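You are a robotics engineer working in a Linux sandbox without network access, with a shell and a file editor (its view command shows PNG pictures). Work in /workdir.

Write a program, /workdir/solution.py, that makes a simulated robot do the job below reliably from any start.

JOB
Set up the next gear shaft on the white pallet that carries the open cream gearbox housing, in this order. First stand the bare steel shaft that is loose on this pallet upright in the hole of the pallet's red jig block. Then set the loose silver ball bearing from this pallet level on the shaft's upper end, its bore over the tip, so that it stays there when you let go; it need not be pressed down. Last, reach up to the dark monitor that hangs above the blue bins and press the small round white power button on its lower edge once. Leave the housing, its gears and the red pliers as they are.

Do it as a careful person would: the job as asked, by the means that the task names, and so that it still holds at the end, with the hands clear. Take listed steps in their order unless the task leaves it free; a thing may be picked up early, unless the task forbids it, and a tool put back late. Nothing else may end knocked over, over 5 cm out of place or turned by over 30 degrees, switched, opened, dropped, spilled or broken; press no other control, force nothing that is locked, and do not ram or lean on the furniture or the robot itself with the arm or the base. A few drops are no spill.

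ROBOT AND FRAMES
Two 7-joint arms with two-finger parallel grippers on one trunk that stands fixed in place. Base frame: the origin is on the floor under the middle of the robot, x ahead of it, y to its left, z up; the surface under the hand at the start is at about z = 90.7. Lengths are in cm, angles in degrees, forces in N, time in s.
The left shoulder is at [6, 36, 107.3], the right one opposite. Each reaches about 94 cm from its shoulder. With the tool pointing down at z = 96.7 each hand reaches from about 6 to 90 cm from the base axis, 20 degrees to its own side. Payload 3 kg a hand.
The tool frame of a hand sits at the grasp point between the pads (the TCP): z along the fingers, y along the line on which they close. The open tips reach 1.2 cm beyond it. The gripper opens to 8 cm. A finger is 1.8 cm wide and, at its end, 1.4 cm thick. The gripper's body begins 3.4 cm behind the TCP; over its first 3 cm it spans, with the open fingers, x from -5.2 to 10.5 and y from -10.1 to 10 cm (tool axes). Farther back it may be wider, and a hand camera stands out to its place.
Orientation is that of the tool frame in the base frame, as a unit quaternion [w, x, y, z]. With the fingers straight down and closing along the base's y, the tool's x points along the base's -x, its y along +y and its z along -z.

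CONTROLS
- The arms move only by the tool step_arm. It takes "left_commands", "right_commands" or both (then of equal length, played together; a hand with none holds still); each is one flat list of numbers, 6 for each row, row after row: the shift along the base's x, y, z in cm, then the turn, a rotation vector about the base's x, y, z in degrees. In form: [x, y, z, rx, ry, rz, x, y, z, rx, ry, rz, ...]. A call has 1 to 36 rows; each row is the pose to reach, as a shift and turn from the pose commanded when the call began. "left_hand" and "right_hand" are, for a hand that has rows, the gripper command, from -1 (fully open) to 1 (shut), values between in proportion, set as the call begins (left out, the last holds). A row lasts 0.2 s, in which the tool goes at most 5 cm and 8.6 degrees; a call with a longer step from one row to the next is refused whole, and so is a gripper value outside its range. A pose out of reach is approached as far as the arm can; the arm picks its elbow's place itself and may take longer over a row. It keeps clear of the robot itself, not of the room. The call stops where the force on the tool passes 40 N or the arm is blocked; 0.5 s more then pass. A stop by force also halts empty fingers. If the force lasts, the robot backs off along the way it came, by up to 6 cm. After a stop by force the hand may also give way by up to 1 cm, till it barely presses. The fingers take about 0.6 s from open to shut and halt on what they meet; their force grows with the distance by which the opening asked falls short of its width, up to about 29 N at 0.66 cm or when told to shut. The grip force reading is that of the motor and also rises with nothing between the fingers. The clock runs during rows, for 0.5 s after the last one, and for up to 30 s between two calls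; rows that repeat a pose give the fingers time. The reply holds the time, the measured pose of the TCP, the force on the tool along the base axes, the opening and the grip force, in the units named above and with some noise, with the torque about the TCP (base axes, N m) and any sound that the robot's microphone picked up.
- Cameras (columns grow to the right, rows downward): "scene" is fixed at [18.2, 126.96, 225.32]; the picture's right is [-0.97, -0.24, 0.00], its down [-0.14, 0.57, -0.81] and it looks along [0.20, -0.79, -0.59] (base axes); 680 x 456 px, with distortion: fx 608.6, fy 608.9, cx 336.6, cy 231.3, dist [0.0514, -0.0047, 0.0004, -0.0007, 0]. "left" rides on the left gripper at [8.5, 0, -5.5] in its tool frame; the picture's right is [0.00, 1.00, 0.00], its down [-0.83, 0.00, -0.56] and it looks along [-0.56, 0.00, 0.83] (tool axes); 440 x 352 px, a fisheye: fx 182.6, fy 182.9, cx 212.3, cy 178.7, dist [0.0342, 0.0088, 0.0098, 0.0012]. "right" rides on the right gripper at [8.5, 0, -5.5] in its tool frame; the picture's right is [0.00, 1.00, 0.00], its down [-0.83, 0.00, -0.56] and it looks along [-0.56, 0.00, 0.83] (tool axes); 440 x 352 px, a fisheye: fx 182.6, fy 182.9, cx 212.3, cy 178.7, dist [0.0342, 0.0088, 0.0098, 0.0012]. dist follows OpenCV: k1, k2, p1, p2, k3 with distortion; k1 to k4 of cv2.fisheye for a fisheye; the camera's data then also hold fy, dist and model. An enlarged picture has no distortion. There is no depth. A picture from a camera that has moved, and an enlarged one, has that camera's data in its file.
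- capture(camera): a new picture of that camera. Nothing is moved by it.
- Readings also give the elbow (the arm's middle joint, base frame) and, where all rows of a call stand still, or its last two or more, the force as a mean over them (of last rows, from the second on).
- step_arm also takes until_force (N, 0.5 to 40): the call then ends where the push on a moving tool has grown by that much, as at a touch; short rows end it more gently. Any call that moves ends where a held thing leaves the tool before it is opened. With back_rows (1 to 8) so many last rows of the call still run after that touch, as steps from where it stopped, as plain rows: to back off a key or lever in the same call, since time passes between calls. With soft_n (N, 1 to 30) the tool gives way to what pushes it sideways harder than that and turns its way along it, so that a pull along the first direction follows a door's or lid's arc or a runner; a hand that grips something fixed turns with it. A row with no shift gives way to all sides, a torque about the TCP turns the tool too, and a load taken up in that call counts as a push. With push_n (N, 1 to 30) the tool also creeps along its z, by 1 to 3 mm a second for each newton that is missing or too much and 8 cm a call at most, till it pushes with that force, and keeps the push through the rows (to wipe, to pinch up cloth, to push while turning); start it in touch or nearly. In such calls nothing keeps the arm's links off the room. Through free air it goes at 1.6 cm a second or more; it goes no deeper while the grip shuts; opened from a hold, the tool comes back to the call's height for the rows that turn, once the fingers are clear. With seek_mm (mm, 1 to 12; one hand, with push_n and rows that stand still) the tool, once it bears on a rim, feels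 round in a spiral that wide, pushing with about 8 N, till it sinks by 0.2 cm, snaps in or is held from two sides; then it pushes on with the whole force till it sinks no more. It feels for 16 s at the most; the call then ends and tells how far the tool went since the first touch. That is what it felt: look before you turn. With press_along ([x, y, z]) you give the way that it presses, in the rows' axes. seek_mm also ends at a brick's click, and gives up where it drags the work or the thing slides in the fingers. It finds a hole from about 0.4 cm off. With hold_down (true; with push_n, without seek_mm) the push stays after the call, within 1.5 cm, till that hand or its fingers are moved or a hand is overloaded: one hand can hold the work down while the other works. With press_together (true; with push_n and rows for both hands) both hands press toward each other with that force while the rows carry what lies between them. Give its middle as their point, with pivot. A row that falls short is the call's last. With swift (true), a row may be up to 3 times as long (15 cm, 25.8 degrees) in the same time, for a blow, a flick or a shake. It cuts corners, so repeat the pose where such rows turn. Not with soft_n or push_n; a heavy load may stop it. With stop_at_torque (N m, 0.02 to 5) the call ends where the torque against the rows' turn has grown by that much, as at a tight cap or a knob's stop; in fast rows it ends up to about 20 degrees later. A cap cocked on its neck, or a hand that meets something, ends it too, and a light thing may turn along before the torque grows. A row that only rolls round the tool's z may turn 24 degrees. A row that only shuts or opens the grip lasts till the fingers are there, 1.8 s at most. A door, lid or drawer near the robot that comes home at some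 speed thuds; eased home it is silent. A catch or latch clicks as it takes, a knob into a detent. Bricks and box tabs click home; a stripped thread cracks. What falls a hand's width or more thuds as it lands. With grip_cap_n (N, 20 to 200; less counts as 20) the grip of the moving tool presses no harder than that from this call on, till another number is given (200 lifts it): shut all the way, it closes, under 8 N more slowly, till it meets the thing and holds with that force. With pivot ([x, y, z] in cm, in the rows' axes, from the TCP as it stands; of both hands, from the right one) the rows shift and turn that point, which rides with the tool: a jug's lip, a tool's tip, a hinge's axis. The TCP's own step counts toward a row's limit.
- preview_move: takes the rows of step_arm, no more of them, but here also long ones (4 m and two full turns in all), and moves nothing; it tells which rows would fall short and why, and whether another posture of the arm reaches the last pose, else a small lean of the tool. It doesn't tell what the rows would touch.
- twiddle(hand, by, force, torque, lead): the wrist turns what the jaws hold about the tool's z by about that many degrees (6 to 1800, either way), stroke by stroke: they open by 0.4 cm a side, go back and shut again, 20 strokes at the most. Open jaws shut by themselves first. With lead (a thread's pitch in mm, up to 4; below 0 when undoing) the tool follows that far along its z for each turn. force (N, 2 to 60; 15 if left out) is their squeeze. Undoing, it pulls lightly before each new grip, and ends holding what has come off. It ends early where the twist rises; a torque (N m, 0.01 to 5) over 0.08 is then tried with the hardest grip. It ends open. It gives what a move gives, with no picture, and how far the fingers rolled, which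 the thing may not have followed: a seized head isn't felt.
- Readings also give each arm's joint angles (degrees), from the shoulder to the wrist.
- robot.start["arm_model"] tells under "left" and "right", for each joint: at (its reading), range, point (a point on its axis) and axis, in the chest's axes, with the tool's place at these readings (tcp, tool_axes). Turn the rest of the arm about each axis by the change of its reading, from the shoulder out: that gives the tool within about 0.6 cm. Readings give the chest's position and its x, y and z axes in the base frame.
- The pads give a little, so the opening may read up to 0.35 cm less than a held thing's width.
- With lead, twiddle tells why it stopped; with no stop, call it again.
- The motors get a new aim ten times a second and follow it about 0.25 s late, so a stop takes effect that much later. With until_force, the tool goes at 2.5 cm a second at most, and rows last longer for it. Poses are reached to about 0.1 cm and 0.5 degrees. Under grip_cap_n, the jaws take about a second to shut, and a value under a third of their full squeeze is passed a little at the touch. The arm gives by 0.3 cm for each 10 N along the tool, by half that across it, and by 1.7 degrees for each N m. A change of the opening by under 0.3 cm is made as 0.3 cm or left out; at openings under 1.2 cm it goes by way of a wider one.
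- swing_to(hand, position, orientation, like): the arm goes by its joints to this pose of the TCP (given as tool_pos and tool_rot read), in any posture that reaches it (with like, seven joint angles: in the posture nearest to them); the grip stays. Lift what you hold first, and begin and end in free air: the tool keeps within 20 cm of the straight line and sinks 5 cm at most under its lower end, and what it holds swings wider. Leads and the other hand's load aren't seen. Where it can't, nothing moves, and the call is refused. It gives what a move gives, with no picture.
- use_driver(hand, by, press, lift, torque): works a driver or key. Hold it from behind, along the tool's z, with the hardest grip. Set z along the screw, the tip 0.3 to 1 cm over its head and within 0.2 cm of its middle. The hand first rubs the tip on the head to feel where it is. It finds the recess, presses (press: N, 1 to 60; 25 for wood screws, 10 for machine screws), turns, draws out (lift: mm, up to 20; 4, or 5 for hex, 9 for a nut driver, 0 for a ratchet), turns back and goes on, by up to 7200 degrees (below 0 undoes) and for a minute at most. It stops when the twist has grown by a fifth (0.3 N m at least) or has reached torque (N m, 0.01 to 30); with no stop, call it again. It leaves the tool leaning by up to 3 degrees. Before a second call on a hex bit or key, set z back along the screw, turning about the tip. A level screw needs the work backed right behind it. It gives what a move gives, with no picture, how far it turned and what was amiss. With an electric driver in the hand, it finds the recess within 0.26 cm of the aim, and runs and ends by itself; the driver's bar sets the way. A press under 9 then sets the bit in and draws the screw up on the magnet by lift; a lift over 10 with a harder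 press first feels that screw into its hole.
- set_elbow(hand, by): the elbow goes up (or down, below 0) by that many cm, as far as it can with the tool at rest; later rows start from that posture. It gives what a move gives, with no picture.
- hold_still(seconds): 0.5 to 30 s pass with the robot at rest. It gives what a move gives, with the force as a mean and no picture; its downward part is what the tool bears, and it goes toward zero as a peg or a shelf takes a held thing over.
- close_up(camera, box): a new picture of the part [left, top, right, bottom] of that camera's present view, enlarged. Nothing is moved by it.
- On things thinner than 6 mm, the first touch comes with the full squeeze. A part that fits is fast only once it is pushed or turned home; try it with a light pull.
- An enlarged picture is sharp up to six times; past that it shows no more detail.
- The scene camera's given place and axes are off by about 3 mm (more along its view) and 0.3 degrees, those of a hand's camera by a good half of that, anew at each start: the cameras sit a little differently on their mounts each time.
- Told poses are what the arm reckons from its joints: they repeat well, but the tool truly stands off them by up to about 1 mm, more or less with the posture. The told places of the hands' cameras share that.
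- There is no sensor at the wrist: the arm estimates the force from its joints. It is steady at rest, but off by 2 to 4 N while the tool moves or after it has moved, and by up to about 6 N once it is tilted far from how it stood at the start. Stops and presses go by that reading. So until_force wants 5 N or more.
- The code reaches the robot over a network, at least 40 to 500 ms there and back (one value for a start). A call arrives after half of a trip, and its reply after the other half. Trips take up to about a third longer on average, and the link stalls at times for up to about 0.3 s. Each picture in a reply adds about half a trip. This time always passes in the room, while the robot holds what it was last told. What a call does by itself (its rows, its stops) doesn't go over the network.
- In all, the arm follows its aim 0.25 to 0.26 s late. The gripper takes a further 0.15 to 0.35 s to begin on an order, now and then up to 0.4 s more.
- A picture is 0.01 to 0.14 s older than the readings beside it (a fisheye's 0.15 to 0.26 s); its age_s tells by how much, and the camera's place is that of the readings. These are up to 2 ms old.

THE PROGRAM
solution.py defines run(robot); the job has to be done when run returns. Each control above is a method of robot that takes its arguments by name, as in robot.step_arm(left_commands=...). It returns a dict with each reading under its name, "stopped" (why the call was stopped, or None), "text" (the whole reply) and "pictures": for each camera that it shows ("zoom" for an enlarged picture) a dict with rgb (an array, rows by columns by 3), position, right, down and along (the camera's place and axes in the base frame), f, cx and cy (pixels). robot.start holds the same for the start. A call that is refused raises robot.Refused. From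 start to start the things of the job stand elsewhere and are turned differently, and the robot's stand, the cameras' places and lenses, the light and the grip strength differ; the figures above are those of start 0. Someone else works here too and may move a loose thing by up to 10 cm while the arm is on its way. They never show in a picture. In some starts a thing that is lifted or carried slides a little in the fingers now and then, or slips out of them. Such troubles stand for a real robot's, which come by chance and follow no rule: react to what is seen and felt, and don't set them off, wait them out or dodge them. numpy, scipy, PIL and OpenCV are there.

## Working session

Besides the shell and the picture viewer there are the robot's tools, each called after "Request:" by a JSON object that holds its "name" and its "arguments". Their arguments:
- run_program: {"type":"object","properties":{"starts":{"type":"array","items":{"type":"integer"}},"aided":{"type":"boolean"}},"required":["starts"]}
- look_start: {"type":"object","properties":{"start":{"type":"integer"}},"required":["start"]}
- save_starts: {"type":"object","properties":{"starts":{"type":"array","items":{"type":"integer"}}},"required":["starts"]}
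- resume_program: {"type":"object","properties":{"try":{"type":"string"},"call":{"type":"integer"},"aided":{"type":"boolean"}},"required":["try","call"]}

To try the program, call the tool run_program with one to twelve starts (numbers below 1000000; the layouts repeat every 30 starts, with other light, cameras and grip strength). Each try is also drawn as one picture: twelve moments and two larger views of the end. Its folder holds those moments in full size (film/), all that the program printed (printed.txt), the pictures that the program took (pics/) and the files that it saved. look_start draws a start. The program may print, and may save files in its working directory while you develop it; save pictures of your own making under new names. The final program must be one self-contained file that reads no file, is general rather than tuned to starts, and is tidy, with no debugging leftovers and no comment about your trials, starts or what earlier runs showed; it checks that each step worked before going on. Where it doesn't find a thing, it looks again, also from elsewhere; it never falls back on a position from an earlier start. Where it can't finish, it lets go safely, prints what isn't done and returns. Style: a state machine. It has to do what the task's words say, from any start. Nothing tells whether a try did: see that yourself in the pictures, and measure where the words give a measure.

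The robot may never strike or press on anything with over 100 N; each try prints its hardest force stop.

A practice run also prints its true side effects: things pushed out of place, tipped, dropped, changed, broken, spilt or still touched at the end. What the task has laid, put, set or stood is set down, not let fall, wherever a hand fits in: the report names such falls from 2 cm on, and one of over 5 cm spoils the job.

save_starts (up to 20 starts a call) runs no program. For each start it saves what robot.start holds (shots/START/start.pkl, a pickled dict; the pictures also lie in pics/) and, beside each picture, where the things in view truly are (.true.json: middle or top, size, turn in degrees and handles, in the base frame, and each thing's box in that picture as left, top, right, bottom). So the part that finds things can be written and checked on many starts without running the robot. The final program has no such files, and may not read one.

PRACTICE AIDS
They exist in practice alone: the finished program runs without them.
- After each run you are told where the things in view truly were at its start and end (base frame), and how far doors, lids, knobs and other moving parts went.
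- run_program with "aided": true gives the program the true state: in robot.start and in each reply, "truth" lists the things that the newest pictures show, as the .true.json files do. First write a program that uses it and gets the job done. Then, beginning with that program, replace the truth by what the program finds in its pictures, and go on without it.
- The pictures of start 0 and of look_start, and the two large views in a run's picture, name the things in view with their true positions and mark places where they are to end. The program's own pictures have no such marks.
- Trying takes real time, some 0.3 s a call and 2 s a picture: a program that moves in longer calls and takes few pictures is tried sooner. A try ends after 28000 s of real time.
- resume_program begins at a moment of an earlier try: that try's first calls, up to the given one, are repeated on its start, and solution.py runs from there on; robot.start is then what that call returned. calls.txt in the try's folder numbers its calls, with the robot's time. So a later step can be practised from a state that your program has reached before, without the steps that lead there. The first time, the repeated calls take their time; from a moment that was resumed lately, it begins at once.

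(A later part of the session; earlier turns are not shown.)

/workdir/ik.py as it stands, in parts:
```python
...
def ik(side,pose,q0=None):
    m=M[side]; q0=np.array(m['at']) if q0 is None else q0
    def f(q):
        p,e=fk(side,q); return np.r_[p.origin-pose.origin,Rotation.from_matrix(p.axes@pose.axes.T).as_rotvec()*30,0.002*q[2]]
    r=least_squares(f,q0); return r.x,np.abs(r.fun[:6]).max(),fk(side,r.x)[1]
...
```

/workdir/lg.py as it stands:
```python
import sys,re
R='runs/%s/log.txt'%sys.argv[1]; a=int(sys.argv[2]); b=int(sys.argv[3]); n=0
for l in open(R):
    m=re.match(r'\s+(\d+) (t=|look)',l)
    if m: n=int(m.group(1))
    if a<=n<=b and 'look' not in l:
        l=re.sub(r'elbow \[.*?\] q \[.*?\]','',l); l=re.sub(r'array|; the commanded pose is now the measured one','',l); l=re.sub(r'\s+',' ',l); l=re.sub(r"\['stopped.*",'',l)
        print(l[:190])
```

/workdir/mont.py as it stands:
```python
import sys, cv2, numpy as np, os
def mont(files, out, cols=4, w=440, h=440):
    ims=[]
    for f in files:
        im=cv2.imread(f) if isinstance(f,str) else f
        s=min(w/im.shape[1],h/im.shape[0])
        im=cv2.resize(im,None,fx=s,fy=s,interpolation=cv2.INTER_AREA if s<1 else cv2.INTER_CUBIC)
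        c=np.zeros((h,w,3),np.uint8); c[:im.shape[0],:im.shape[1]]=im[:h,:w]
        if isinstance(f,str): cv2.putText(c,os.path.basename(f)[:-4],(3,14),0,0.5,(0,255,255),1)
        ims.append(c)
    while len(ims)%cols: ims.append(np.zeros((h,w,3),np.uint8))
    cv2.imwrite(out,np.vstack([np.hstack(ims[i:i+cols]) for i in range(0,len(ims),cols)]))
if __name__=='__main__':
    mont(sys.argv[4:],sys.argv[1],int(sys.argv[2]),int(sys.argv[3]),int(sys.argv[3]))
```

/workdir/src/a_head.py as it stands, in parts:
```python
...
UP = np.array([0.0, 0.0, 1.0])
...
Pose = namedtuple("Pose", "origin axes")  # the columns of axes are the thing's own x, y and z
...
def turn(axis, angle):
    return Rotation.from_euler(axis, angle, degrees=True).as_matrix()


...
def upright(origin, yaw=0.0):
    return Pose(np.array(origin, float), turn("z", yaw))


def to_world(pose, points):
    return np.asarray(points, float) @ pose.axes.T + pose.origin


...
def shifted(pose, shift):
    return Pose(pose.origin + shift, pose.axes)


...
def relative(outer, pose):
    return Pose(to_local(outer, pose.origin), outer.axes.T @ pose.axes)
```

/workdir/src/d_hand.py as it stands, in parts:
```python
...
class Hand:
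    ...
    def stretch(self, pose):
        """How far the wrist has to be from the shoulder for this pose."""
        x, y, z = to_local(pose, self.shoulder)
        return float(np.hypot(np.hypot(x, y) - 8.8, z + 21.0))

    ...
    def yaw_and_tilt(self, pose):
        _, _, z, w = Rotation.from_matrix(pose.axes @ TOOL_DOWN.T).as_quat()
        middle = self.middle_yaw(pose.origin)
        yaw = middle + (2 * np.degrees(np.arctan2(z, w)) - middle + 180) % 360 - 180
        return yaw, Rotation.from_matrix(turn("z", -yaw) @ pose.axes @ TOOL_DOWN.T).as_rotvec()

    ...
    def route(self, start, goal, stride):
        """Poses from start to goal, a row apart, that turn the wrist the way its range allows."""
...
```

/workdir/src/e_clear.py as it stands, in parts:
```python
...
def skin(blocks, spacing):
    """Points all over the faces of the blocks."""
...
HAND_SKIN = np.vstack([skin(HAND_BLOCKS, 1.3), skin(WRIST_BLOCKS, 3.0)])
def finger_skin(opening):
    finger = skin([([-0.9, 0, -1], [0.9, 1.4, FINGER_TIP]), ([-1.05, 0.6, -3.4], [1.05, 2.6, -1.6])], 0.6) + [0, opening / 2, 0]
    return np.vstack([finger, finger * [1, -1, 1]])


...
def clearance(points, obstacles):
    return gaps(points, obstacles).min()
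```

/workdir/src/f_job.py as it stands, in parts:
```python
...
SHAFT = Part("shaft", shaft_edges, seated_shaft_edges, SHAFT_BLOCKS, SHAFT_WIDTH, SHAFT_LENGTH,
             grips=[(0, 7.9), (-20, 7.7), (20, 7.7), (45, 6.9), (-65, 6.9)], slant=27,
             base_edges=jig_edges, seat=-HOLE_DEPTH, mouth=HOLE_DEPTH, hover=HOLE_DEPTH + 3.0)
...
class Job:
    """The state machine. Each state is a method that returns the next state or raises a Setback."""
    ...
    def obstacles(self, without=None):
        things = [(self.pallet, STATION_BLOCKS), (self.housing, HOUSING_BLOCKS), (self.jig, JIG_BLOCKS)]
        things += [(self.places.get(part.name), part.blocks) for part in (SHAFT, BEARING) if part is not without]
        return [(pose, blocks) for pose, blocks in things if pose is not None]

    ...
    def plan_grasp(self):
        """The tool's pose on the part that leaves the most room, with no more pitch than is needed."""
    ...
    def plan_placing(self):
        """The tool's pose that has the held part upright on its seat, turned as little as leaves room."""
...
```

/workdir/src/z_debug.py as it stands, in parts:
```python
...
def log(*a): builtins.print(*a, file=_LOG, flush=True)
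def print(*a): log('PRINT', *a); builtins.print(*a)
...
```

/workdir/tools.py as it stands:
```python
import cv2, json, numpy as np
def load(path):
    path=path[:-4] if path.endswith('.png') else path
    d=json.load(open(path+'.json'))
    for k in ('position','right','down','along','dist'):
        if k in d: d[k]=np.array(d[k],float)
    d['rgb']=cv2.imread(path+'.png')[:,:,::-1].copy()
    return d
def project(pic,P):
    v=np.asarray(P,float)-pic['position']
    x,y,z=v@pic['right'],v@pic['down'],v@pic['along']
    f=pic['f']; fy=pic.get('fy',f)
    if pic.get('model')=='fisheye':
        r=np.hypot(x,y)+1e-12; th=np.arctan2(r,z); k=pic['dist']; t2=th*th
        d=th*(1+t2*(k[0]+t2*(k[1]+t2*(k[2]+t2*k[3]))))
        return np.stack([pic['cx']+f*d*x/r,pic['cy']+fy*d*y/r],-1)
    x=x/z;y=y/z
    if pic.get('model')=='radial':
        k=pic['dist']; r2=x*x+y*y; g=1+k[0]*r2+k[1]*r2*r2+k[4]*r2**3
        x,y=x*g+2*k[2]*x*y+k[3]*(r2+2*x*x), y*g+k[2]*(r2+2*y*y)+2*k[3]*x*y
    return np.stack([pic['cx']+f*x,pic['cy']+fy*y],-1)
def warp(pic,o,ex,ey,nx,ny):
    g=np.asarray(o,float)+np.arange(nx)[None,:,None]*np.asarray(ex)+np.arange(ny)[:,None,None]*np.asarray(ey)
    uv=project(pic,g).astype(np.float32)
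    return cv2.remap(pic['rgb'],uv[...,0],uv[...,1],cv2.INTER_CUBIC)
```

```bash
cd /workdir && python3 lg.py 023_start21 26 60 | cut -c1-190 | head -50; python3 lg.py 023_start23 44 62 | cut -c1-170 | head -40
```

```text
 TRUTH steel shaft [66.0, -9.3, 101.9] 0 
 > measure_load shaft 
 fit11 seated_shaft_edges 1 (([65.99, -9.27, 96.52]), 'lean 0.3') support 0.77 
 < measure_load [65.99 -9.27 96.52] yaw 202 tilt 180 load (([0.03, 0.04, 7.85]), ([ 0., 0., -1.])) 0.0s 
 27 t=49.9 r [ 63.94 -0.74 106.52] yaw 70 tilt 11.5 open 2.88 F [0.6, 0.8, -2.4] 
DROP shaft 0.6720715703975603 [ 63.95 -0.77 106.48] 
 28 t=52.3 r [ 63.94 -0.72 106.5 ] yaw 70 tilt 11.5 open 3.88 F [0.0, 1.1, 1.8] 
 29 t=53.7 r [ 63.94 -0.73 111.5 ] yaw 70 tilt 11.5 open 3.88 F [-0.3, 0.7, 1.2] 
 30 t=56.1 r [ 63.95 -0.73 111.49] yaw 70 tilt 11.5 open 0.0 F [-0.1, 0.8, 1.3] 
PRINT Setback: dropped on purpose. 
STATE recover shaft 
 31 t=58.0 r [ 63.95 -0.73 111.49] yaw 70 tilt 11.5 open 0.0 F [-0.2, 0.8, 1.3] 
STATE find_part shaft 
 32 t=59.8 r [ 58.56 6.74 115.77] yaw 83 tilt 0.3 open 0.0 F [0.6, 1.6, 1.2] 
 TRUTH steel shaft [68.1, -7.1, 93.4] 90 
 TRUTH near jig's hole [62.2, 4.0, 92.8] None 
 fit12 jig_edges 1 (([62.09, 4.03, 95.63]), 'lean 0.0') support 0.98 
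 fit13 shaft_edges 1 (([64.75, 10.14, 91.99]), 'lean 0.0') support 0.48 
 34 t=63.9 r [ 52.17 -3.45 117. ] yaw 0 tilt 0.1 open 0.0 F [-0.1, 0.8, 1.4] 
 35 t=66.7 r [ 43.99 -38. 121.27] yaw 0 tilt 0.1 open 0.0 F [-0.3, -1.0, 2.7] 
 36 t=69.0 l [ 52.21 12.4 117. ] yaw 0 tilt 0.0 open 8.0 F [-1.4, -0.1, -0.7] 
 > calibrate shaft 
 37 t=70.8 l [ 64.75 4.69 111.28] yaw 15 tilt 0.2 open 8.0 F [-1.1, -1.0, -1.8] 
 39 t=75.5 l [ 61.27 6.73 112.88] yaw -75 tilt 30.0 open 8.0 F [-0.7, -1.1, -2.2] 
 41 t=78.2 l [ 61.21 -0.41 108.97] yaw -75 tilt 24.9 open 8.0 F [-0.3, -1.3, -1.6] 
 43 t=82.7 l [ 59.41 3.3 111.35] yaw -164 tilt 0.3 open 8.0 F [-1.9, 1.5, -0.9] 
 fit14 jig_edges 4 (([62.16, 4.06, 95.77]), 'lean 0.1') support 0.95 [0.97, 0.94, 0.95, 0.95] (([-0.05, 0.08, 0.15]), ([-0.16, -0.14, 0.13])) 
 45 t=84.4 l [ 66.07 10.53 111.16] yaw -164 tilt 0.3 open 8.0 F [0.4, -0.2, -0.6] 
 47 t=88.1 l [ 64.37 11.42 111.11] yaw -74 tilt 0.2 open 8.0 F [0.5, 0.6, -1.9] 
 fit15 shaft_edges 2 (([64.63, 9.43, 91.74]), 'lean 0.1') support 0.17 [0.14, 0.21] 
 fit16 shaft_edges 2 (([64.57, 9.37, 91.78]), 'lean 0.8') support 0.18 [0.14, 0.21] 
 fit17 shaft_edges 1 (([71.21, -2.79, 93.42]), 'lean 90.0') support 0.86 
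 49 t=102.5 l [ 52.17 12.48 117.03] yaw 0 tilt 0.3 open 8.0 F [-0.6, -2.7, -1.1] 
 50 t=104.8 l [ 43.97 37.99 121.27] yaw 0 tilt 0.3 open 8.0 F [0.6, -0.9, -1.0] 
 51 t=107.6 r [ 52.2 -3.47 117.05] yaw 0 tilt 0.1 open 0.0 F [1.3, -0.9, 2.0] 
 52 t=109.6 r [ 66.56 -7.14 107.56] yaw 0 tilt 0.2 open 0.0 F [0.1, 0.9, 3.0] 
 54 t=113.3 r [ 68.07 -8.58 107.51] yaw 90 tilt 0.2 open 0.0 F [0.1, 1.0, 1.3] 
 fit18 shaft_edges 2 (([71.27, -2.76, 93.4 ]), 'lean 90.0') support 0.84 [0.85, 0.83] 
 fit19 shaft_edges 2 (([71.27, -2.76, 93.41]), 'lean 90.1') support 0.84 [0.85, 0.83] 
STATE pick_part shaft 
 > plan_grasp shaft 
 < plan_grasp [67.15 -8.3 93.79] yaw 53 tilt 25 load None 0.0s 
 56 t=116.0 r [ 68.07 -8.57 107.52] yaw 90 tilt 0.2 open 4.45 F [0.1, 1.0, 1.3] 
 57 t=118.8 r [ 67.11 -8.25 100.34] yaw 53 tilt 25.0 open 4.45 F [0.0, -0.1, 1.0] 
 fit20 <lambda> 1 (([71.31, -2.77, 93.42]), 'lean 89.8') support 0.84 
 59 t=123.9 r [67.08 -8.25 93.81] yaw 53 tilt 25.0 open 4.45 F [0.3, -0.5, 1.3] 
 fit21 <lambda> 1 (([71.27, -2.82, 93.41]), 'lean 89.7') support 0.84 
 44 t=103.1 r [ 49. -16.97 101.37] yaw -45 tilt 40.2 open 4.52 F [-1.7, 1.6, 0.8] 
 45 t=104.8 r [ 49.13 -16.99 100.55] yaw -60 tilt 45.2 open 4.52 F [-1.3, -0.1, 2.0] 
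 fit29 <lambda> 1 (([ 46.01, -10.86, 93.57]), 'lean 90.3') support 0.74 
 47 t=110.2 r [ 49.08 -16.96 94.11] yaw -60 tilt 45.1 open 4.52 F [-0.7, 1.4, 3.3] 
 fit30 <lambda> 1 (([ 46.02, -10.85, 93.68]), 'lean 90.9') support 0.73 
 49 t=112.9 r [ 49.09 -16.96 94.12] yaw -60 tilt 45.3 open 2.86 F [-0.5, 1.4, 3.0] 
 50 t=115.0 r [ 49.11 -16.93 98.51] yaw -60 tilt 45.0 open 2.86 F [-3.1, 1.2, -6.4] 
STATE place_part shaft 
 TRUTH steel shaft [48.5, -15.6, 97.4] 75 
 > measure_load shaft 
 fit31 seated_shaft_edges 1 (([ 46.26, -10.94, 96.18]), 'lean 75.5') support 0.72 
 < measure_load [ 46.26 -10.94 96.18] yaw -64 tilt 104 load (([3.06, 0.05, 6.33]), ([-0.51, -0. , -0.86])) 0.0s 
 52 t=120.8 r [ 59.35 -3.6 105.7 ] yaw -59 tilt 30.6 open 2.86 F [-1.9, -0.3, -1.6] 
 53 t=121.7 r [ 59.35 -3.6 105.7 ] yaw -59 tilt 30.6 open 2.86 F [-1.9, -0.5, -1.6] 
 TRUTH steel shaft [59.8, -4.3, 104.0] 5 
 > measure_load shaft 
 fit32 seated_shaft_edges 1 (([60.03, -4.65, 98.71]), 'lean 4.8') support 0.74 
 < measure_load [60.03 -4.65 98.71] yaw -60 tilt 175 load (([2.49, 0.04, 6.65]), ([-0.44, 0. , -0.9 ])) 0.0s 
 fit33 jig_edges 1 (([59.73, -3.96, 95.75]), 'lean 0.0') support 0.73 
 55 t=123.3 r [ 59.3 -3.41 105.86] yaw -59 tilt 25.7 open 2.86 F [-0.5, -0.4, -3.5] 
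 TRUTH steel shaft [59.7, -4.0, 104.1] 0 
 > measure_load shaft 
 fit34 seated_shaft_edges 1 (([59.69, -3.9 , 98.8 ]), 'lean 0.3') support 0.73 
 < measure_load [59.69 -3.9 98.8 ] yaw 45 tilt 180 load (([2.5 , 0.05, 6.63]), ([-0.43, 0. , -0.9 ])) 0.0s 
 fit35 jig_edges 1 (([59.69, -3.95, 95.77]), 'lean 0.0') support 0.83 
 57 t=125.6 r [ 59.34 -3.46 103.34] yaw -59 tilt 25.7 open 2.86 F [-1.2, 0.9, -2.0] 
 58 t=129.4 r [59.36 -3.47 99.96] yaw -59 tilt 25.7 open 2.86 F [-1.6, -1.1, 1.5] stopped in row 16 (right hand): the force on the tool changed by as much as was asked; t
 TRUTH steel shaft [59.7, -4.1, 98.2] 0 
 > measure_load shaft 
 fit36 seated_shaft_edges 1 (([59.71, -3.97, 92.92]), 'lean 0.5') support 0.72 
 < measure_load [59.71 -3.97 92.92] yaw -91 tilt 179 load (([2.51, 0.01, 6.6 ]), ([-0.44, 0. , -0.9 ])) 0.0s 
 60 t=132.0 r [59.37 -3.48 99.96] yaw -59 tilt 25.7 open 4.46 F [-1.5, -1.1, 4.8] 
 61 t=134.5 r [ 59.31 -3.48 106.45] yaw -59 tilt 25.7 open 4.46 F [-0.9, 0.0, -2.1] 
STATE check_part shaft 
 62 t=136.8 r [ 58.3 -2.67 110.76] yaw -44 tilt 0.4 open 4.46 F [-2.1, 1.2, -2.1] 
```

```bash
cd /workdir && python3 lg.py 023_start21 60 68 | cut -c1-190 | head -24; python3 lg.py 023_start21 108 116 | cut -c1-170 | tail -16; grep -n "out of reach" runs/023_start20/log.txt | head -1; n=$(grep -n "out of reach" runs/023_start20/log.txt | head -1 | cut -d: -f1); sed -n "$((n-14)),$((n+8))p" runs/023_start20/log.txt | sed -E 's/array//g; s/ +/ /g' | cut -c1-170; grep "TRUTH steel" runs/023_start20/log.txt runs/023_start22/log.txt
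```

```text
 fit21 <lambda> 1 (([71.27, -2.82, 93.41]), 'lean 89.7') support 0.84 
 61 t=126.4 r [67.08 -8.25 93.82] yaw 53 tilt 25.0 open 2.88 F [-0.5, -0.6, 2.1] 
 62 t=128.3 r [67.1 -8.23 98.27] yaw 53 tilt 24.9 open 2.88 F [0.6, -0.6, -0.1] 
STATE place_part shaft 
 TRUTH steel shaft [68.0, -7.0, 97.9] 90 
 > measure_load shaft 
 fit22 seated_shaft_edges 1 (([70.93, -2.65, 97.71]), 'lean 88.7') support 0.83 
 < measure_load [70.93 -2.65 97.71] yaw 235 tilt 91 load (([-5.9 , 0.25, 3.36]), ([ 0.9 , -0.02, -0.44])) 0.0s 
PRINT Setback: there is no clear way. 
STATE recover shaft 
 64 t=131.3 r [67.1 -8.23 98.26] yaw 53 tilt 24.9 open 2.88 F [0.6, -0.7, -0.1] 
STATE place_part shaft 
 > measure_load shaft 
 fit23 seated_shaft_edges 1 (([70.97, -2.71, 97.75]), 'lean 88.9') support 0.81 
 < measure_load [70.97 -2.71 97.75] yaw 234 tilt 91 load (([-5.9 , 0.18, 3.3 ]), ([ 0.9 , -0.02, -0.44])) 0.0s 
PRINT Setback: there is no clear way. 
STATE recover shaft 
 66 t=134.3 r [67.1 -8.23 98.26] yaw 53 tilt 24.9 open 2.88 F [0.6, -0.7, -0.1] 
STATE place_part shaft 
 > measure_load shaft 
 fit24 seated_shaft_edges 1 (([70.87, -2.63, 97.63]), 'lean 88.2') support 0.80 
 < measure_load [70.87 -2.63 97.63] yaw 235 tilt 92 load (([-5.85, 0.31, 3.41]), ([ 0.89, -0.03, -0.45])) 0.0s 
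PRINT Setback: there is no clear way. 
STATE recover shaft 
 > measure_load shaft 
 fit45 seated_shaft_edges 1 (([70.82, -2.67, 97.61]), 'lean 88.0') support 0.77 
 < measure_load [70.82 -2.67 97.61] yaw 235 tilt 92 load (([-5.79, 0.33, 3.4 ]), ([ 0.89, -0.03, -0.45])) 0.0s 
PRINT Setback: there is no clear way. 
STATE give_up shaft 
 110 t=199.9 r [67.1 -8.23 98.26] yaw 53 tilt 24.9 open 2.88 F [0.7, -0.8, 0.0] 
 111 t=202.1 r [67.32 -8.15 96.32] yaw 52 tilt 26.7 open 2.88 F [0.8, 1.6, -1.5] 
 112 t=205.1 r [67.33 -8.17 93.94] yaw 52 tilt 27.1 open 2.88 F [0.8, -0.4, 0.4] stopped in row 12 (right hand): the force on the tool changed by as much as was asked; th
 113 t=207.5 r [67.32 -8.13 93.95] yaw 51 tilt 27.1 open 4.47 F [1.3, 0.3, 2.9] 
 114 t=209.9 r [ 67.28 -8.18 100.45] yaw 51 tilt 27.1 open 4.47 F [-0.4, -0.4, 0.3] 
STATE park shaft 
 115 t=213.3 r [ 52.19 -3.5 117.07] yaw 0 tilt 0.4 open 4.47 F [-1.5, -0.4, 1.9] 
 116 t=216.1 r [ 43.93 -37.95 121.31] yaw 0 tilt 0.4 open 4.47 F [-1.1, -1.4, 1.2] 
PRINT Not done: stand the shaft in the jig 
PRINT Not done: set the bearing on the shaft 
PRINT Not done: press the monitor's power button 
447:    230 t=805.6 r [ 52.59   7.68 113.33] yaw 179 tilt 0.1 open 0.0 F [1.0, 0.6, -0.8] elbow [ 31 -35 129] q [ 164  -46  -93   88  -46   89 -109]  ['right hand out of reach, approached as far as the arm can: row 3 (row 3: joint 1 at its end (1 is at the shoulder); short by 2.9 cm and 0.0 degrees)']
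 fit174 shaft_edges 2 (([53.89, 9.22, 91.63]), 'lean 3.7') support 0.28 [0.2, 0.35] 
 fit175 shaft_edges 1 (([27.62, 11.93, 93.58]), 'lean 90.0') support 0.48 
 224 t=791.0 r [ 26.08 6.59 107.73] yaw -1 tilt 0.2 open 0.0 F [0.6, 0.5, 0.1] elbow [ 11 -37 140] q [100 -16 -34 132 -10 62 74] 
 225 look
 226 t=795.2 r [ 27.46 5.13 107.69] yaw 89 tilt 0.1 open 0.0 F [-0.2, -0.8, -0.3] elbow [ 14 -40 139] q [114 -22 -48 133 -18 63 -12] 
 227 look
 fit176 shaft_edges 2 (([26.4 , 11.94, 94.15]), 'lean 90.0') support 0.24 [0.25, 0.24] 
 fit177 shaft_edges 2 (([27.32, 11.88, 93.82]), 'lean 89.8') support 0.24 [0.25, 0.22] 
 fit178 shaft_edges 1 (([54.19, 7.17, 95.69]), 'lean 0.2') support 0.44 
 fit179 shaft_edges 1 (([56.31, 13.76, 97.2 ]), 'lean 89.9') support 0.39 
 228 t=802.8 r [ 45.82 4.19 115.88] yaw 179 tilt 0.2 open 0.0 F [-2.7, 0.1, 1.4] elbow [ 22 -37 136] q [ 144 -27 -85 104 -27 80 -114] 
 229 look
 fit180 jig_edges 1 (([52.26, 3.93, 95.8 ]), 'lean 0.0') support 0.93 
 fit181 shaft_edges 1 (([56.9 , 10.44, 92.18]), 'lean 0.2') support 0.52 
 230 t=805.6 r [ 52.59 7.68 113.33] yaw 179 tilt 0.1 open 0.0 F [1.0, 0.6, -0.8] elbow [ 31 -35 129] q [ 164 -46 -93 88 -46 89 -109] ['right hand out of reach, approached
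PRINT Setback: the right hand fell short: out of reach.
STATE recover shaft
 231 t=807.8 r [ 52.59 7.66 113.35] yaw 179 tilt 0.1 open 0.0 F [1.0, 0.5, -0.7] elbow [ 31 -35 129] q [ 164 -46 -93 88 -46 89 -109] 
STATE find_part shaft
 232 t=811.6 r [ 48.13 6.33 115.96] yaw 89 tilt 0.2 open 0.0 F [0.8, 0.4, -1.0] elbow [ 23 -35 135] q [156 -27 -96 96 -27 82 -26] 
 233 look
 fit182 jig_edges 1 (([52.2 , 3.84, 95.75]), 'lean 0.0') support 0.94 
 fit183 shaft_edges 1 (([55.2 , 8.78, 92.1 ]), 'lean 0.1') support 0.49 
runs/023_start20/log.txt:      TRUTH steel shaft [55.1, -10.6, 97.4] 0
runs/023_start20/log.txt:      TRUTH steel shaft [55.1, -10.6, 101.9] 0
runs/023_start20/log.txt:      TRUTH steel shaft [47.2, 23.3, 1.5] 90
runs/023_start22/log.txt:      TRUTH steel shaft [53.1, -11.3, 97.4] 0
runs/023_start22/log.txt:      TRUTH steel shaft [53.1, -11.3, 101.9] 0
runs/023_start22/log.txt:      TRUTH steel shaft [32.0, -1.8, 1.5] 90
```

```bash
cd /workdir && cat > qstat.py <<'EOF'
import sys,re,glob,numpy as np
for pat in sys.argv[1:]:
  for R in sorted(glob.glob('runs/%s*'%pat)):
    rows={'r':[], 'l':[]}
    for l in open(R+'/log.txt'):
        m=re.search(r't=\S+ (\w) .*elbow \[([^]]*)\] q \[([^]]*)\]',l)
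        if m: rows[m[1]].append([float(x) for x in (m[2]+' '+m[3]).split()])
    for s,a in rows.items():
        a=np.array(a)
        if len(a)>3: print(R[5:],s,len(a),'elbow z min %d'%a[:,2].min(),'q min',a[:,3:].min(0).astype(int).tolist(),'max',a[:,3:].max(0).astype(int).tolist())
EOF
python3 qstat.py 021 022 023; python3 - <<'EOF'
import pickle,glob
s=pickle.load(open(sorted(glob.glob('/workdir/shots/*/start.pkl'))[0],'rb'))
print([j['range'] for j in s['arm_model']['right']['joints']] if 'joints' in s['arm_model']['right'] else s['arm_model']['right'])
EOF
```

```text
021_start30 r 53 elbow z min 131 q min [-43, -34, -8, 77, -80, -1, -133] max [36, 30, 82, 129, 34, 98, 110]
021_start31 r 53 elbow z min 127 q min [-58, -46, -5, 61, -74, -2, -128] max [29, 41, 69, 133, 30, 104, 91]
021_start32 r 55 elbow z min 128 q min [2, -34, -15, 62, -80, -4, -145] max [32, 36, 40, 130, 33, 104, 106]
021_start33 r 53 elbow z min 127 q min [-4, -33, -13, 61, -79, -3, -130] max [30, 39, 47, 133, 32, 104, 102]
021_start34 r 43 elbow z min 128 q min [-45, -32, -9, 61, -79, -3, -130] max [32, 37, 78, 129, 32, 104, 104]
021_start34 l 29 elbow z min 128 q min [-3, -33, -9, 62, -26, 44, -141] max [31, 37, 36, 129, 32, 104, 48]
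021_start37 r 66 elbow z min 128 q min [-6, -36, -25, 61, -84, 3, -163] max [43, 38, 43, 129, 22, 105, 101]
021_start37 l 23 elbow z min 128 q min [-21, -33, -1, 61, -28, 48, -139] max [24, 38, 51, 129, 22, 105, 49]
021_start39 r 60 elbow z min 127 q min [-91, -59, -4, 60, -29, -4, -129] max [28, 38, 88, 129, 64, 104, 66]
021_start45 r 75 elbow z min 126 q min [-6, -32, -4, 62, -23, 48, -132] max [29, 42, 50, 131, 34, 101, 45]
021_start46 r 54 elbow z min 126 q min [-53, -33, -9, 62, -80, -3, -129] max [29, 42, 78, 129, 31, 104, 101]
021_start47 r 43 elbow z min 127 q min [-47, -32, -2, 61, -92, 12, -122] max [25, 38, 80, 129, 18, 106, 112]
021_start47 l 32 elbow z min 127 q min [-20, -32, -2, 61, -28, 48, -134] max [23, 38, 47, 129, 20, 105, 49]
021_start48 r 74 elbow z min 126 q min [-36, -32, -6, 60, -86, 2, -125] max [27, 43, 61, 129, 27, 105, 105]
021_start51 r 43 elbow z min 127 q min [-16, -33, -6, 60, -90, 6, -122] max [28, 38, 47, 130, 21, 106, 112]
021_start51 l 22 elbow z min 128 q min [-9, -32, -1, 62, -26, 48, -138] max [25, 38, 38, 129, 30, 104, 48]
022_start15 r 55 elbow z min 127 q min [-54, -41, -14, 62, -74, -3, -132] max [39, 39, 67, 133, 33, 100, 87]
022_start16 r 44 elbow z min 128 q min [-56, -36, -8, 62, -79, -3, -128] max [28, 38, 76, 129, 30, 104, 103]
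022_start16 l 25 elbow z min 128 q min [-16, -32, -1, 62, -29, 48, -137] max [27, 38, 48, 129, 26, 105, 64]
022_start17 r 44 elbow z min 128 q min [-45, -32, -4, 61, -90, 6, -122] max [25, 38, 73, 129, 19, 105, 108]
022_start17 l 28 elbow z min 128 q min [-17, -32, -3, 61, -27, 47, -136] max [24, 38, 44, 129, 21, 105, 48]
022_start18 r 55 elbow z min 126 q min [-33, -33, -11, 60, -85, 1, -127] max [27, 41, 58, 129, 28, 104, 102]
022_start37 r 45 elbow z min 128 q min [-7, -34, -14, 61, -86, 4, -163] max [28, 38, 43, 129, 22, 105, 109]
022_start37 l 24 elbow z min 128 q min [-21, -33, -1, 62, -28, 48, -140] max [24, 38, 46, 129, 21, 105, 48]
022_start39 r 74 elbow z min 127 q min [-6, -32, -4, 60, -25, 47, -129] max [29, 38, 50, 129, 31, 105, 47]
022_start45 r 55 elbow z min 127 q min [-54, -40, -16, 62, -74, -3, -132] max [42, 40, 67, 132, 34, 100, 94]
022_start48 r 62 elbow z min 124 q min [-137, -33, -2, 60, -65, -1, -168] max [28, 49, 162, 129, 27, 105, 86]
023_start20 r 138 elbow z min 123 q min [2, -70, -96, 64, -54, 49, -146] max [164, 36, 30, 157, 34, 110, 74]
023_start20 l 52 elbow z min 132 q min [1, -36, -25, 76, -20, 49, -155] max [67, 26, 41, 141, 34, 97, 45]
023_start21 r 61 elbow z min 127 q min [-12, -32, -2, 62, -29, 17, -122] max [28, 39, 47, 129, 20, 105, 49]
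023_start21 l 11 elbow z min 127 q min [-7, -32, -1, 60, -26, 48, -135] max [25, 38, 36, 129, 30, 105, 48]
023_start22 r 415 elbow z min 115 q min [-106, -32, -2, 60, -77, 48, -151] max [30, 83, 136, 148, 30, 120, 90]
023_start22 l 299 elbow z min 128 q min [-121, -38, -1, 61, -51, 49, -153] max [30, 61, 142, 129, 31, 105, 85]
023_start23 r 63 elbow z min 125 q min [-120, -41, -2, 60, -95, 1, -153] max [28, 66, 143, 136, 49, 106, 112]
023_start23 l 30 elbow z min 127 q min [-20, -33, -2, 60, -30, 45, -143] max [29, 40, 53, 129, 24, 106, 49]
{'at': [3.82, -5.75, -3.47, 90.43, -0.38, 95.35, 0.31], 'range': [[-164.0, 164.0], [-99.0, 99.0], [-164.0, 164.0], [6.0, 174.0], [-164.0, 164.0], [-33.0, 179.0], [-209.0, 119.0]], 'point': [[6.0, -36.0, 0.0], [6.0, -36.0, 0.0], [2.84, -36.21, 31.44], [11.05, -36.16, 32.27], [48.52, -36.0, 44.04], [48.52, -36.0, 44.04], [57.31, -35.96, 33.33]], 'axis': [[0.0, 0.0, 1.0], [-0.0665, 0.9978, 0.0], [-0.1001, -0.0067, 0.995], [-0.0063, 1.0, 0.0061], [0.9957, 0.0057, 0.0926], [-0.0056, 1.0, -0.0005], [-0.0006, -0.0005, -1.0]], 'slides': [False, False, False, False, False, False, False], 'tcp': [57.3, -35.96, 23.33], 'tool_axes': [[-1.0, -0.0003, 0.0006], [-0.0003, 1.0, -0.0005], [-0.0006, -0.0005, -1.0]]}
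```

```bash
cd /workdir && cat ik.py | head -60; cat dev.py | head -40; grep " t=" runs/022_start48/log.txt | sed -E 's/open.*elbow/elbow/; s/ +/ /g' | cut -c1-110 | awk 'NR%3==0' | tail -14
```

```text
exec(open('/workdir/dev.py').read())
import pickle
from scipy.optimize import least_squares
M=pickle.load(open('/workdir/shots/0/start.pkl','rb'))['arm_model']
def fk(side,q):
    m=M[side]; R=np.eye(3); t=np.zeros(3); pts=[]
    for a,p,at,qq in zip(m['axis'],m['point'],m['at'],q):
        pts.append(R@p+t); Ri=Rotation.from_rotvec(np.array(a)*np.radians(qq-at)).as_matrix(); t=t+R@(np.array(p)-Ri@p); R=R@Ri
    o=np.array([0,0,107.3])
    return Pose(R@m['tcp']+t+o,R@np.array(m['tool_axes']).T),pts[3]+o
def ik(side,pose,q0=None):
    m=M[side]; q0=np.array(m['at']) if q0 is None else q0
    def f(q):
        p,e=fk(side,q); return np.r_[p.origin-pose.origin,Rotation.from_matrix(p.axes@pose.axes.T).as_rotvec()*30,0.002*q[2]]
    r=least_squares(f,q0); return r.x,np.abs(r.fun[:6]).max(),fk(side,r.x)[1]
if __name__=='__main__':
  h=Hand.__new__(Hand); h.outward=-1; h.shoulder=np.array([6,-36,107.3])
  for yaw,pitch,roll in ((18,81,30),(18,76,25),(14,75,20),(10,72,10),(20,72,20)):
    axes=tool_pose([0,0,0],yaw,pitch).axes@turn('z',roll); bax=turn('z',-12)@turn('y',-9)@FACING_ROBOT; n=axes.T@-bax[:,2]
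    print(yaw,pitch,roll,'n',n)
    for b in ((81.8,2.3),(81.8,-7.7),(71.8,2.3),(71.8,-7.7)):
        B=Pose(np.array([*b,146.57]),bax); p=Pose(along(B,-0.15)-axes@(np.array([0.85,1.35,1.2])*np.sign(n)),axes)
        q,err,e=ik('right',p); q2,_,e2=ik('right',shifted(p,12*bax[:,2]))
        print('   ',b,'stretch %.1f'%h.stretch(p),'clear %.1f'%clearance(to_world(p,HAND_SKIN),[(B,[([-30,-1.3,-5],[30,30,0])])]),q.round(),'err %.2f'%err,e.round(),'back q5,q6',q2[4:6].round())
import glob, time, sys, json, re, os
exec(''.join(open(f).read() for f in sorted(glob.glob('/workdir/src/[a-y]_*.py'))))
from tools import load
from mont import mont
Z6=np.zeros(6)
def V(f,mount=Z6): return View(load(f),mount)
def draw(view, *mp, scale=1):
    im=np.clip(view.rgb,0,255).astype(np.uint8)[:,:,::-1].copy()
    if scale!=1: im=cv2.resize(im,None,fx=scale,fy=scale,interpolation=cv2.INTER_CUBIC)
    for model,pose in zip(mp[::2],mp[1::2]):
        for u,v in view.edges(model,pose)[1]:
            cv2.circle(im,(int(round(((u+.5)*scale-.5)*16)),int(round(((v+.5)*scale-.5)*16))),int(8*scale),(0,255,0),-1,cv2.LINE_AA,4)
    return im
np.set_printoptions(precision=3,suppress=True,linewidth=160)
 36 t=79.0 r [ 63.95 -1.61 110.65] yaw 159 tilt 0.3 elbow [ 26 -31 133] q [ 1 26 38 83 -16 76 -119] 
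 42 t=91.5 r [ 59.48 7.85 108.57] yaw 169 tilt 0.3 elbow [ 27 -28 131] q [ 6 33 45 80 -23 76 -117] 
 47 t=104.4 r [63.16 7.07 93.44] yaw 110 tilt 0.1 elbow [ 31 -26 126] q [ 14 42 30 84 -22 61 -61] 
 52 t=115.5 r [ 58.44 16.16 108.6 ] yaw 79 tilt 0.3 elbow [ 27 -20 126] q [ 28 41 28 61 -18 83 -27] 
 57 t=126.1 r [57.96 12.76 99.93] yaw 224 tilt 0.3 elbow [ 31 -26 126] q [ 7 44 50 80 -34 72 -164] 
 62 t=137.5 r [57.96 12.74 97.93] yaw 225 tilt 0.3 elbow [ 31 -26 126] q [ 7 46 50 82 -36 69 -163] 
 67 t=149.0 r [ 62.2 -0.97 104.16] yaw 215 tilt 0.4 elbow [ 28 -34 132] q [ -12 32 55 93 -28 69 -166] stopped 
 71 t=157.0 r [ 61.49 -1.2 111.33] yaw 197 tilt 0.2 elbow [ 26 -33 133] q [ -11 27 54 88 -22 77 -152] 
 76 t=169.6 r [ 52.13 -8.5 117.01] yaw 0 tilt 0.3 elbow [ 10 -32 139] q [ -1 -5 30 109 3 76 28] 
 81 t=182.2 r [ 71.95 -6.96 143.75] yaw 25 tilt 80.2 elbow [ 16 -30 138] q [-137 -5 162 96 21 -1 -19] 
 87 t=193.0 r [ 71.66 -3.03 140.93] yaw -48 tilt 68.0 elbow [ 14 -24 137] q [-91 -17 109 91 11 16 70] 
 90 t=201.3 r [ 76.63 -4.35 141.74] yaw -48 tilt 68.0 elbow [ 18 -22 134] q [-110 -24 123 78 24 21 60] ['a tou
 94 t=210.6 r [ 60.43 -2.82 149.59] yaw 0 tilt 80.0 elbow [ 4 -22 137] q [-47 -28 63 99 -22 21 47] 
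 97 t=217.4 r [ 52.07 -8.54 117.09] yaw 0 tilt 0.1 elbow [ 10 -31 139] q [-11 -6 40 109 4 75 28] 
```

```bash
cd /workdir && grep -m3 "housing_edges\|pallet_edges" runs/023_start21/log.txt | cut -c1-150; cat > off.py <<'EOF'
exec(open('/workdir/ik.py').read())
class FR:
    Refused=Exception
    def __init__(s): s.start=pickle.load(open('/workdir/shots/0/start.pkl','rb'))
def job(pallet,housing,jig):
    j=Job(FR()); j.pallet,j.housing,j.jig=pallet,housing,jig
    for h in j.hands:
        def follow(poses,h=h,**k): h.aim=h.pose=poses[-1]; h.path=poses
        h.follow=follow
    return j
EOF
cat > /tmp/t.py <<'EOF'
exec(open('/workdir/off.py').read())
j=job(upright([52.2,4.5,92]),upright([44.4,1.3,99.8],180),upright([62.16,4.06,95.75]))
h=j.hand
shaft=Pose(np.array([71.27,-2.76,93.4]),turn('z',233.3)@turn('y',90))
j.places['shaft']=shaft
g=j.plan_grasp(); print(g.origin,h.yaw_and_tilt(g))
j.load=relative(g,shaft); j.places.pop('shaft'); h.opening=2.88
h.aim=h.pose=shifted(g,4.5*UP)
home=j.plan_placing(); print(home.origin,h.yaw_and_tilt(home),h.stretch(home))
pts=np.vstack([HAND_SKIN, finger_skin(2.88),to_world(j.load, skin(SHAFT.blocks, 1.0))])
for lev in (0,5,10,15):
  a,b=shifted(h.aim,(7+lev)*UP),shifted(home,(SHAFT.hover+lev)*UP)
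  print(lev,[round(clearance(to_world(p,pts),j.obstacles()),1) for p in h.route(a,b,2)])
print(to_world(home,pts).max(0))
EOF
python3 /tmp/t.py
```

```text
      fit01 housing_edges 1 (array([44.45,  1.18, 99.33]), 'lean 1.9') support 0.82  
      fit02 pallet_edges 1 (array([52.21,  4.47, 91.49]), 'lean 0.2') support 0.98  
18 81 30 n [-0.497 -0.284  0.82 ]
    (81.8, 2.3) stretch 70.9 clear 1.1 [ 28.  37.   0.  43. -27.  21.  57.] err 0.00 [ 29. -24. 127.] back q5,q6 [-60.  16.]
    (81.8, -7.7) stretch 67.1 clear 1.1 [ 21.  22.   0.  68. -16.   9.  46.] err 0.00 [ 24. -29. 133.] back q5,q6 [ 5. -0.]
    (71.8, 2.3) stretch 63.6 clear 1.1 [ 30.  12.   0.  78. -52.  15.  83.] err 0.00 [ 19. -29. 136.] back q5,q6 [-72.  20.]
    (71.8, -7.7) stretch 59.4 clear 1.1 [ 21.   3.   0.  92. -38.   5.  69.] err 0.00 [ 15. -32. 138.] back q5,q6 [-66.   9.]
18 76 25 n [-0.534 -0.296  0.792]
    (81.8, 2.3) stretch 71.5 clear 0.3 [ 29.  40.  -0.  35. -21.  30.  46.] err 0.00 [ 29. -23. 126.] back q5,q6 [-48.  20.]
    (81.8, -7.7) stretch 67.7 clear 0.3 [ 21.  22.  -0.  65. -11.  17.  36.] err 0.00 [ 24. -29. 133.] back q5,q6 [-37.  11.]
    (71.8, 2.3) stretch 64.3 clear 0.3 [ 31.  12.  -0.  77. -40.  20.  67.] err 0.00 [ 19. -28. 136.] back q5,q6 [-60.  23.]
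    (71.8, -7.7) stretch 60.2 clear 0.3 [ 23.   2.   0.  92. -26.  11.  51.] err 0.00 [ 15. -32. 139.] back q5,q6 [-50.  13.]
14 75 20 n [-0.506 -0.277  0.817]
    (81.8, 2.3) stretch 71.8 clear 0.6 [ 36.  46. -20.  27.  -6.  36.  40.] err 0.07 [ 30. -22. 124.] back q5,q6 [-51.  25.]
    (81.8, -7.7) stretch 68.0 clear 0.6 [ 21.  23.   0.  63. -21.  20.  42.] err 0.00 [ 25. -29. 133.] back q5,q6 [-45.  16.]
    (71.8, 2.3) stretch 64.8 clear 0.6 [ 32.  13.   0.  75. -45.  25.  67.] err 0.00 [ 19. -28. 136.] back q5,q6 [-61.  29.]
    (71.8, -7.7) stretch 60.5 clear 0.6 [ 23.   3.   0.  90. -35.  16.  57.] err 0.00 [ 15. -32. 138.] back q5,q6 [-54.  19.]
10 72 10 n [-0.489 -0.289  0.823]
    (81.8, 2.3) stretch 72.6 clear 0.5 [ 39.  46. -29.  27.  -2.  41.  33.] err 0.51 [ 30. -22. 124.] back q5,q6 [-50.  33.]
    (81.8, -7.7) stretch 68.6 clear 0.5 [ 22.  24.  -0.  60. -26.  27.  37.] err 0.00 [ 25. -28. 133.] back q5,q6 [-45.  23.]
    (71.8, 2.3) stretch 65.6 clear 0.5 [ 33.  14.   0.  72. -45.  32.  58.] err 0.00 [ 19. -27. 136.] back q5,q6 [-59.  36.]
    (71.8, -7.7) stretch 61.3 clear 0.5 [ 25.   3.  -0.  87. -38.  23.  51.] err 0.00 [ 15. -32. 138.] back q5,q6 [-53.  27.]
20 72 20 n [-0.562 -0.352  0.748]
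    (81.8, 2.3) stretch 72.0 clear -0.4 [ 33.  44. -12.  27.  -2.  38.  31.] err 0.15 [ 30. -22. 124.] back q5,q6 [-36.  22.]
    (81.8, -7.7) stretch 68.3 clear -0.4 [22. 23.  0. 62. -4. 23. 24.] err 0.00 [ 24. -29. 133.] back q5,q6 [-23.  14.]
    (71.8, 2.3) stretch 64.9 clear -0.4 [ 31.  12.  -0.  76. -29.  23.  51.] err 0.00 [ 19. -28. 136.] back q5,q6 [-48.  24.]
    (71.8, -7.7) stretch 60.9 clear -0.4 [ 24.   2.  -0.  91. -14.  16.  35.] err 0.00 [ 15. -32. 139.] back q5,q6 [-36.  16.]
[67.146 -8.292 94.03 ] (np.float64(52.19085732967562), array([ 0.09 , -0.435,  0.   ]))
[62.592  3.601 99.75 ] (np.float64(-51.69999999993564), array([ 0.   ,  1.134, -0.   ])) 64.35799420280799
0 [np.float64(9.2), np.float64(8.9), np.float64(8.7), np.float64(8.4), np.float64(8.1), np.float64(7.8), np.float64(7.4), np.float64(7.1), np.float64(6.7), np.float64(6.3), np.float64(6.0), np.float64(5.5), np.float64(5.1), np.float64(4.7), np.float64(4.3), np.float64(3.3), np.float64(2.0), np.float64(1.0), np.float64(0.1), np.float64(-0.6), np.float64(-1.1), np.float64(-1.4), np.float64(-1.4), np.float64(-1.2), np.float64(-0.8), np.float64(-0.2), np.float64(0.6), np.float64(1.6)]
5 [np.float64(6.1), np.float64(5.8), np.float64(5.6), np.float64(5.4), np.float64(5.3), np.float64(5.4), np.float64(5.5), np.float64(5.7), np.float64(5.8), np.float64(6.2), np.float64(6.4), np.float64(6.5), np.float64(6.5), np.float64(6.1), np.float64(4.6), np.float64(3.3), np.float64(2.0), np.float64(1.0), np.float64(0.1), np.float64(-0.6), np.float64(-1.1), np.float64(-1.4), np.float64(-1.4), np.float64(-1.2), np.float64(-0.8), np.float64(-0.2), np.float64(0.6), np.float64(1.6)]
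10 [np.float64(2.7), np.float64(2.3), np.float64(1.9), np.float64(1.3), np.float64(0.7), np.float64(0.5), np.float64(0.6), np.float64(0.8), np.float64(1.0), np.float64(1.2), np.float64(1.5), np.float64(1.8), np.float64(1.7), np.float64(1.7), np.float64(1.9), np.float64(1.2), np.float64(1.1), np.float64(0.9), np.float64(0.1), np.float64(-0.6), np.float64(-1.1), np.float64(-1.4), np.float64(-1.4), np.float64(-1.2), np.float64(-0.8), np.float64(-0.2), np.float64(0.6), np.float64(1.6)]
15 [np.float64(1.7), np.float64(1.5), np.float64(1.2), np.float64(0.9), np.float64(0.4), np.float64(-0.3), np.float64(-1.0), np.float64(-1.8), np.float64(-2.7), np.float64(-3.0), np.float64(-2.9), np.float64(-2.5), np.float64(-2.5), np.float64(-1.7), np.float64(-2.0), np.float64(-2.3), np.float64(-1.8), np.float64(-2.6), np.float64(-2.1), np.float64(-2.9), np.float64(-2.1), np.float64(-1.4), np.float64(-1.4), np.float64(-1.2), np.float64(-0.8), np.float64(-0.2), np.float64(0.6), np.float64(1.6)]
[ 85.647   8.106 117.927]
```

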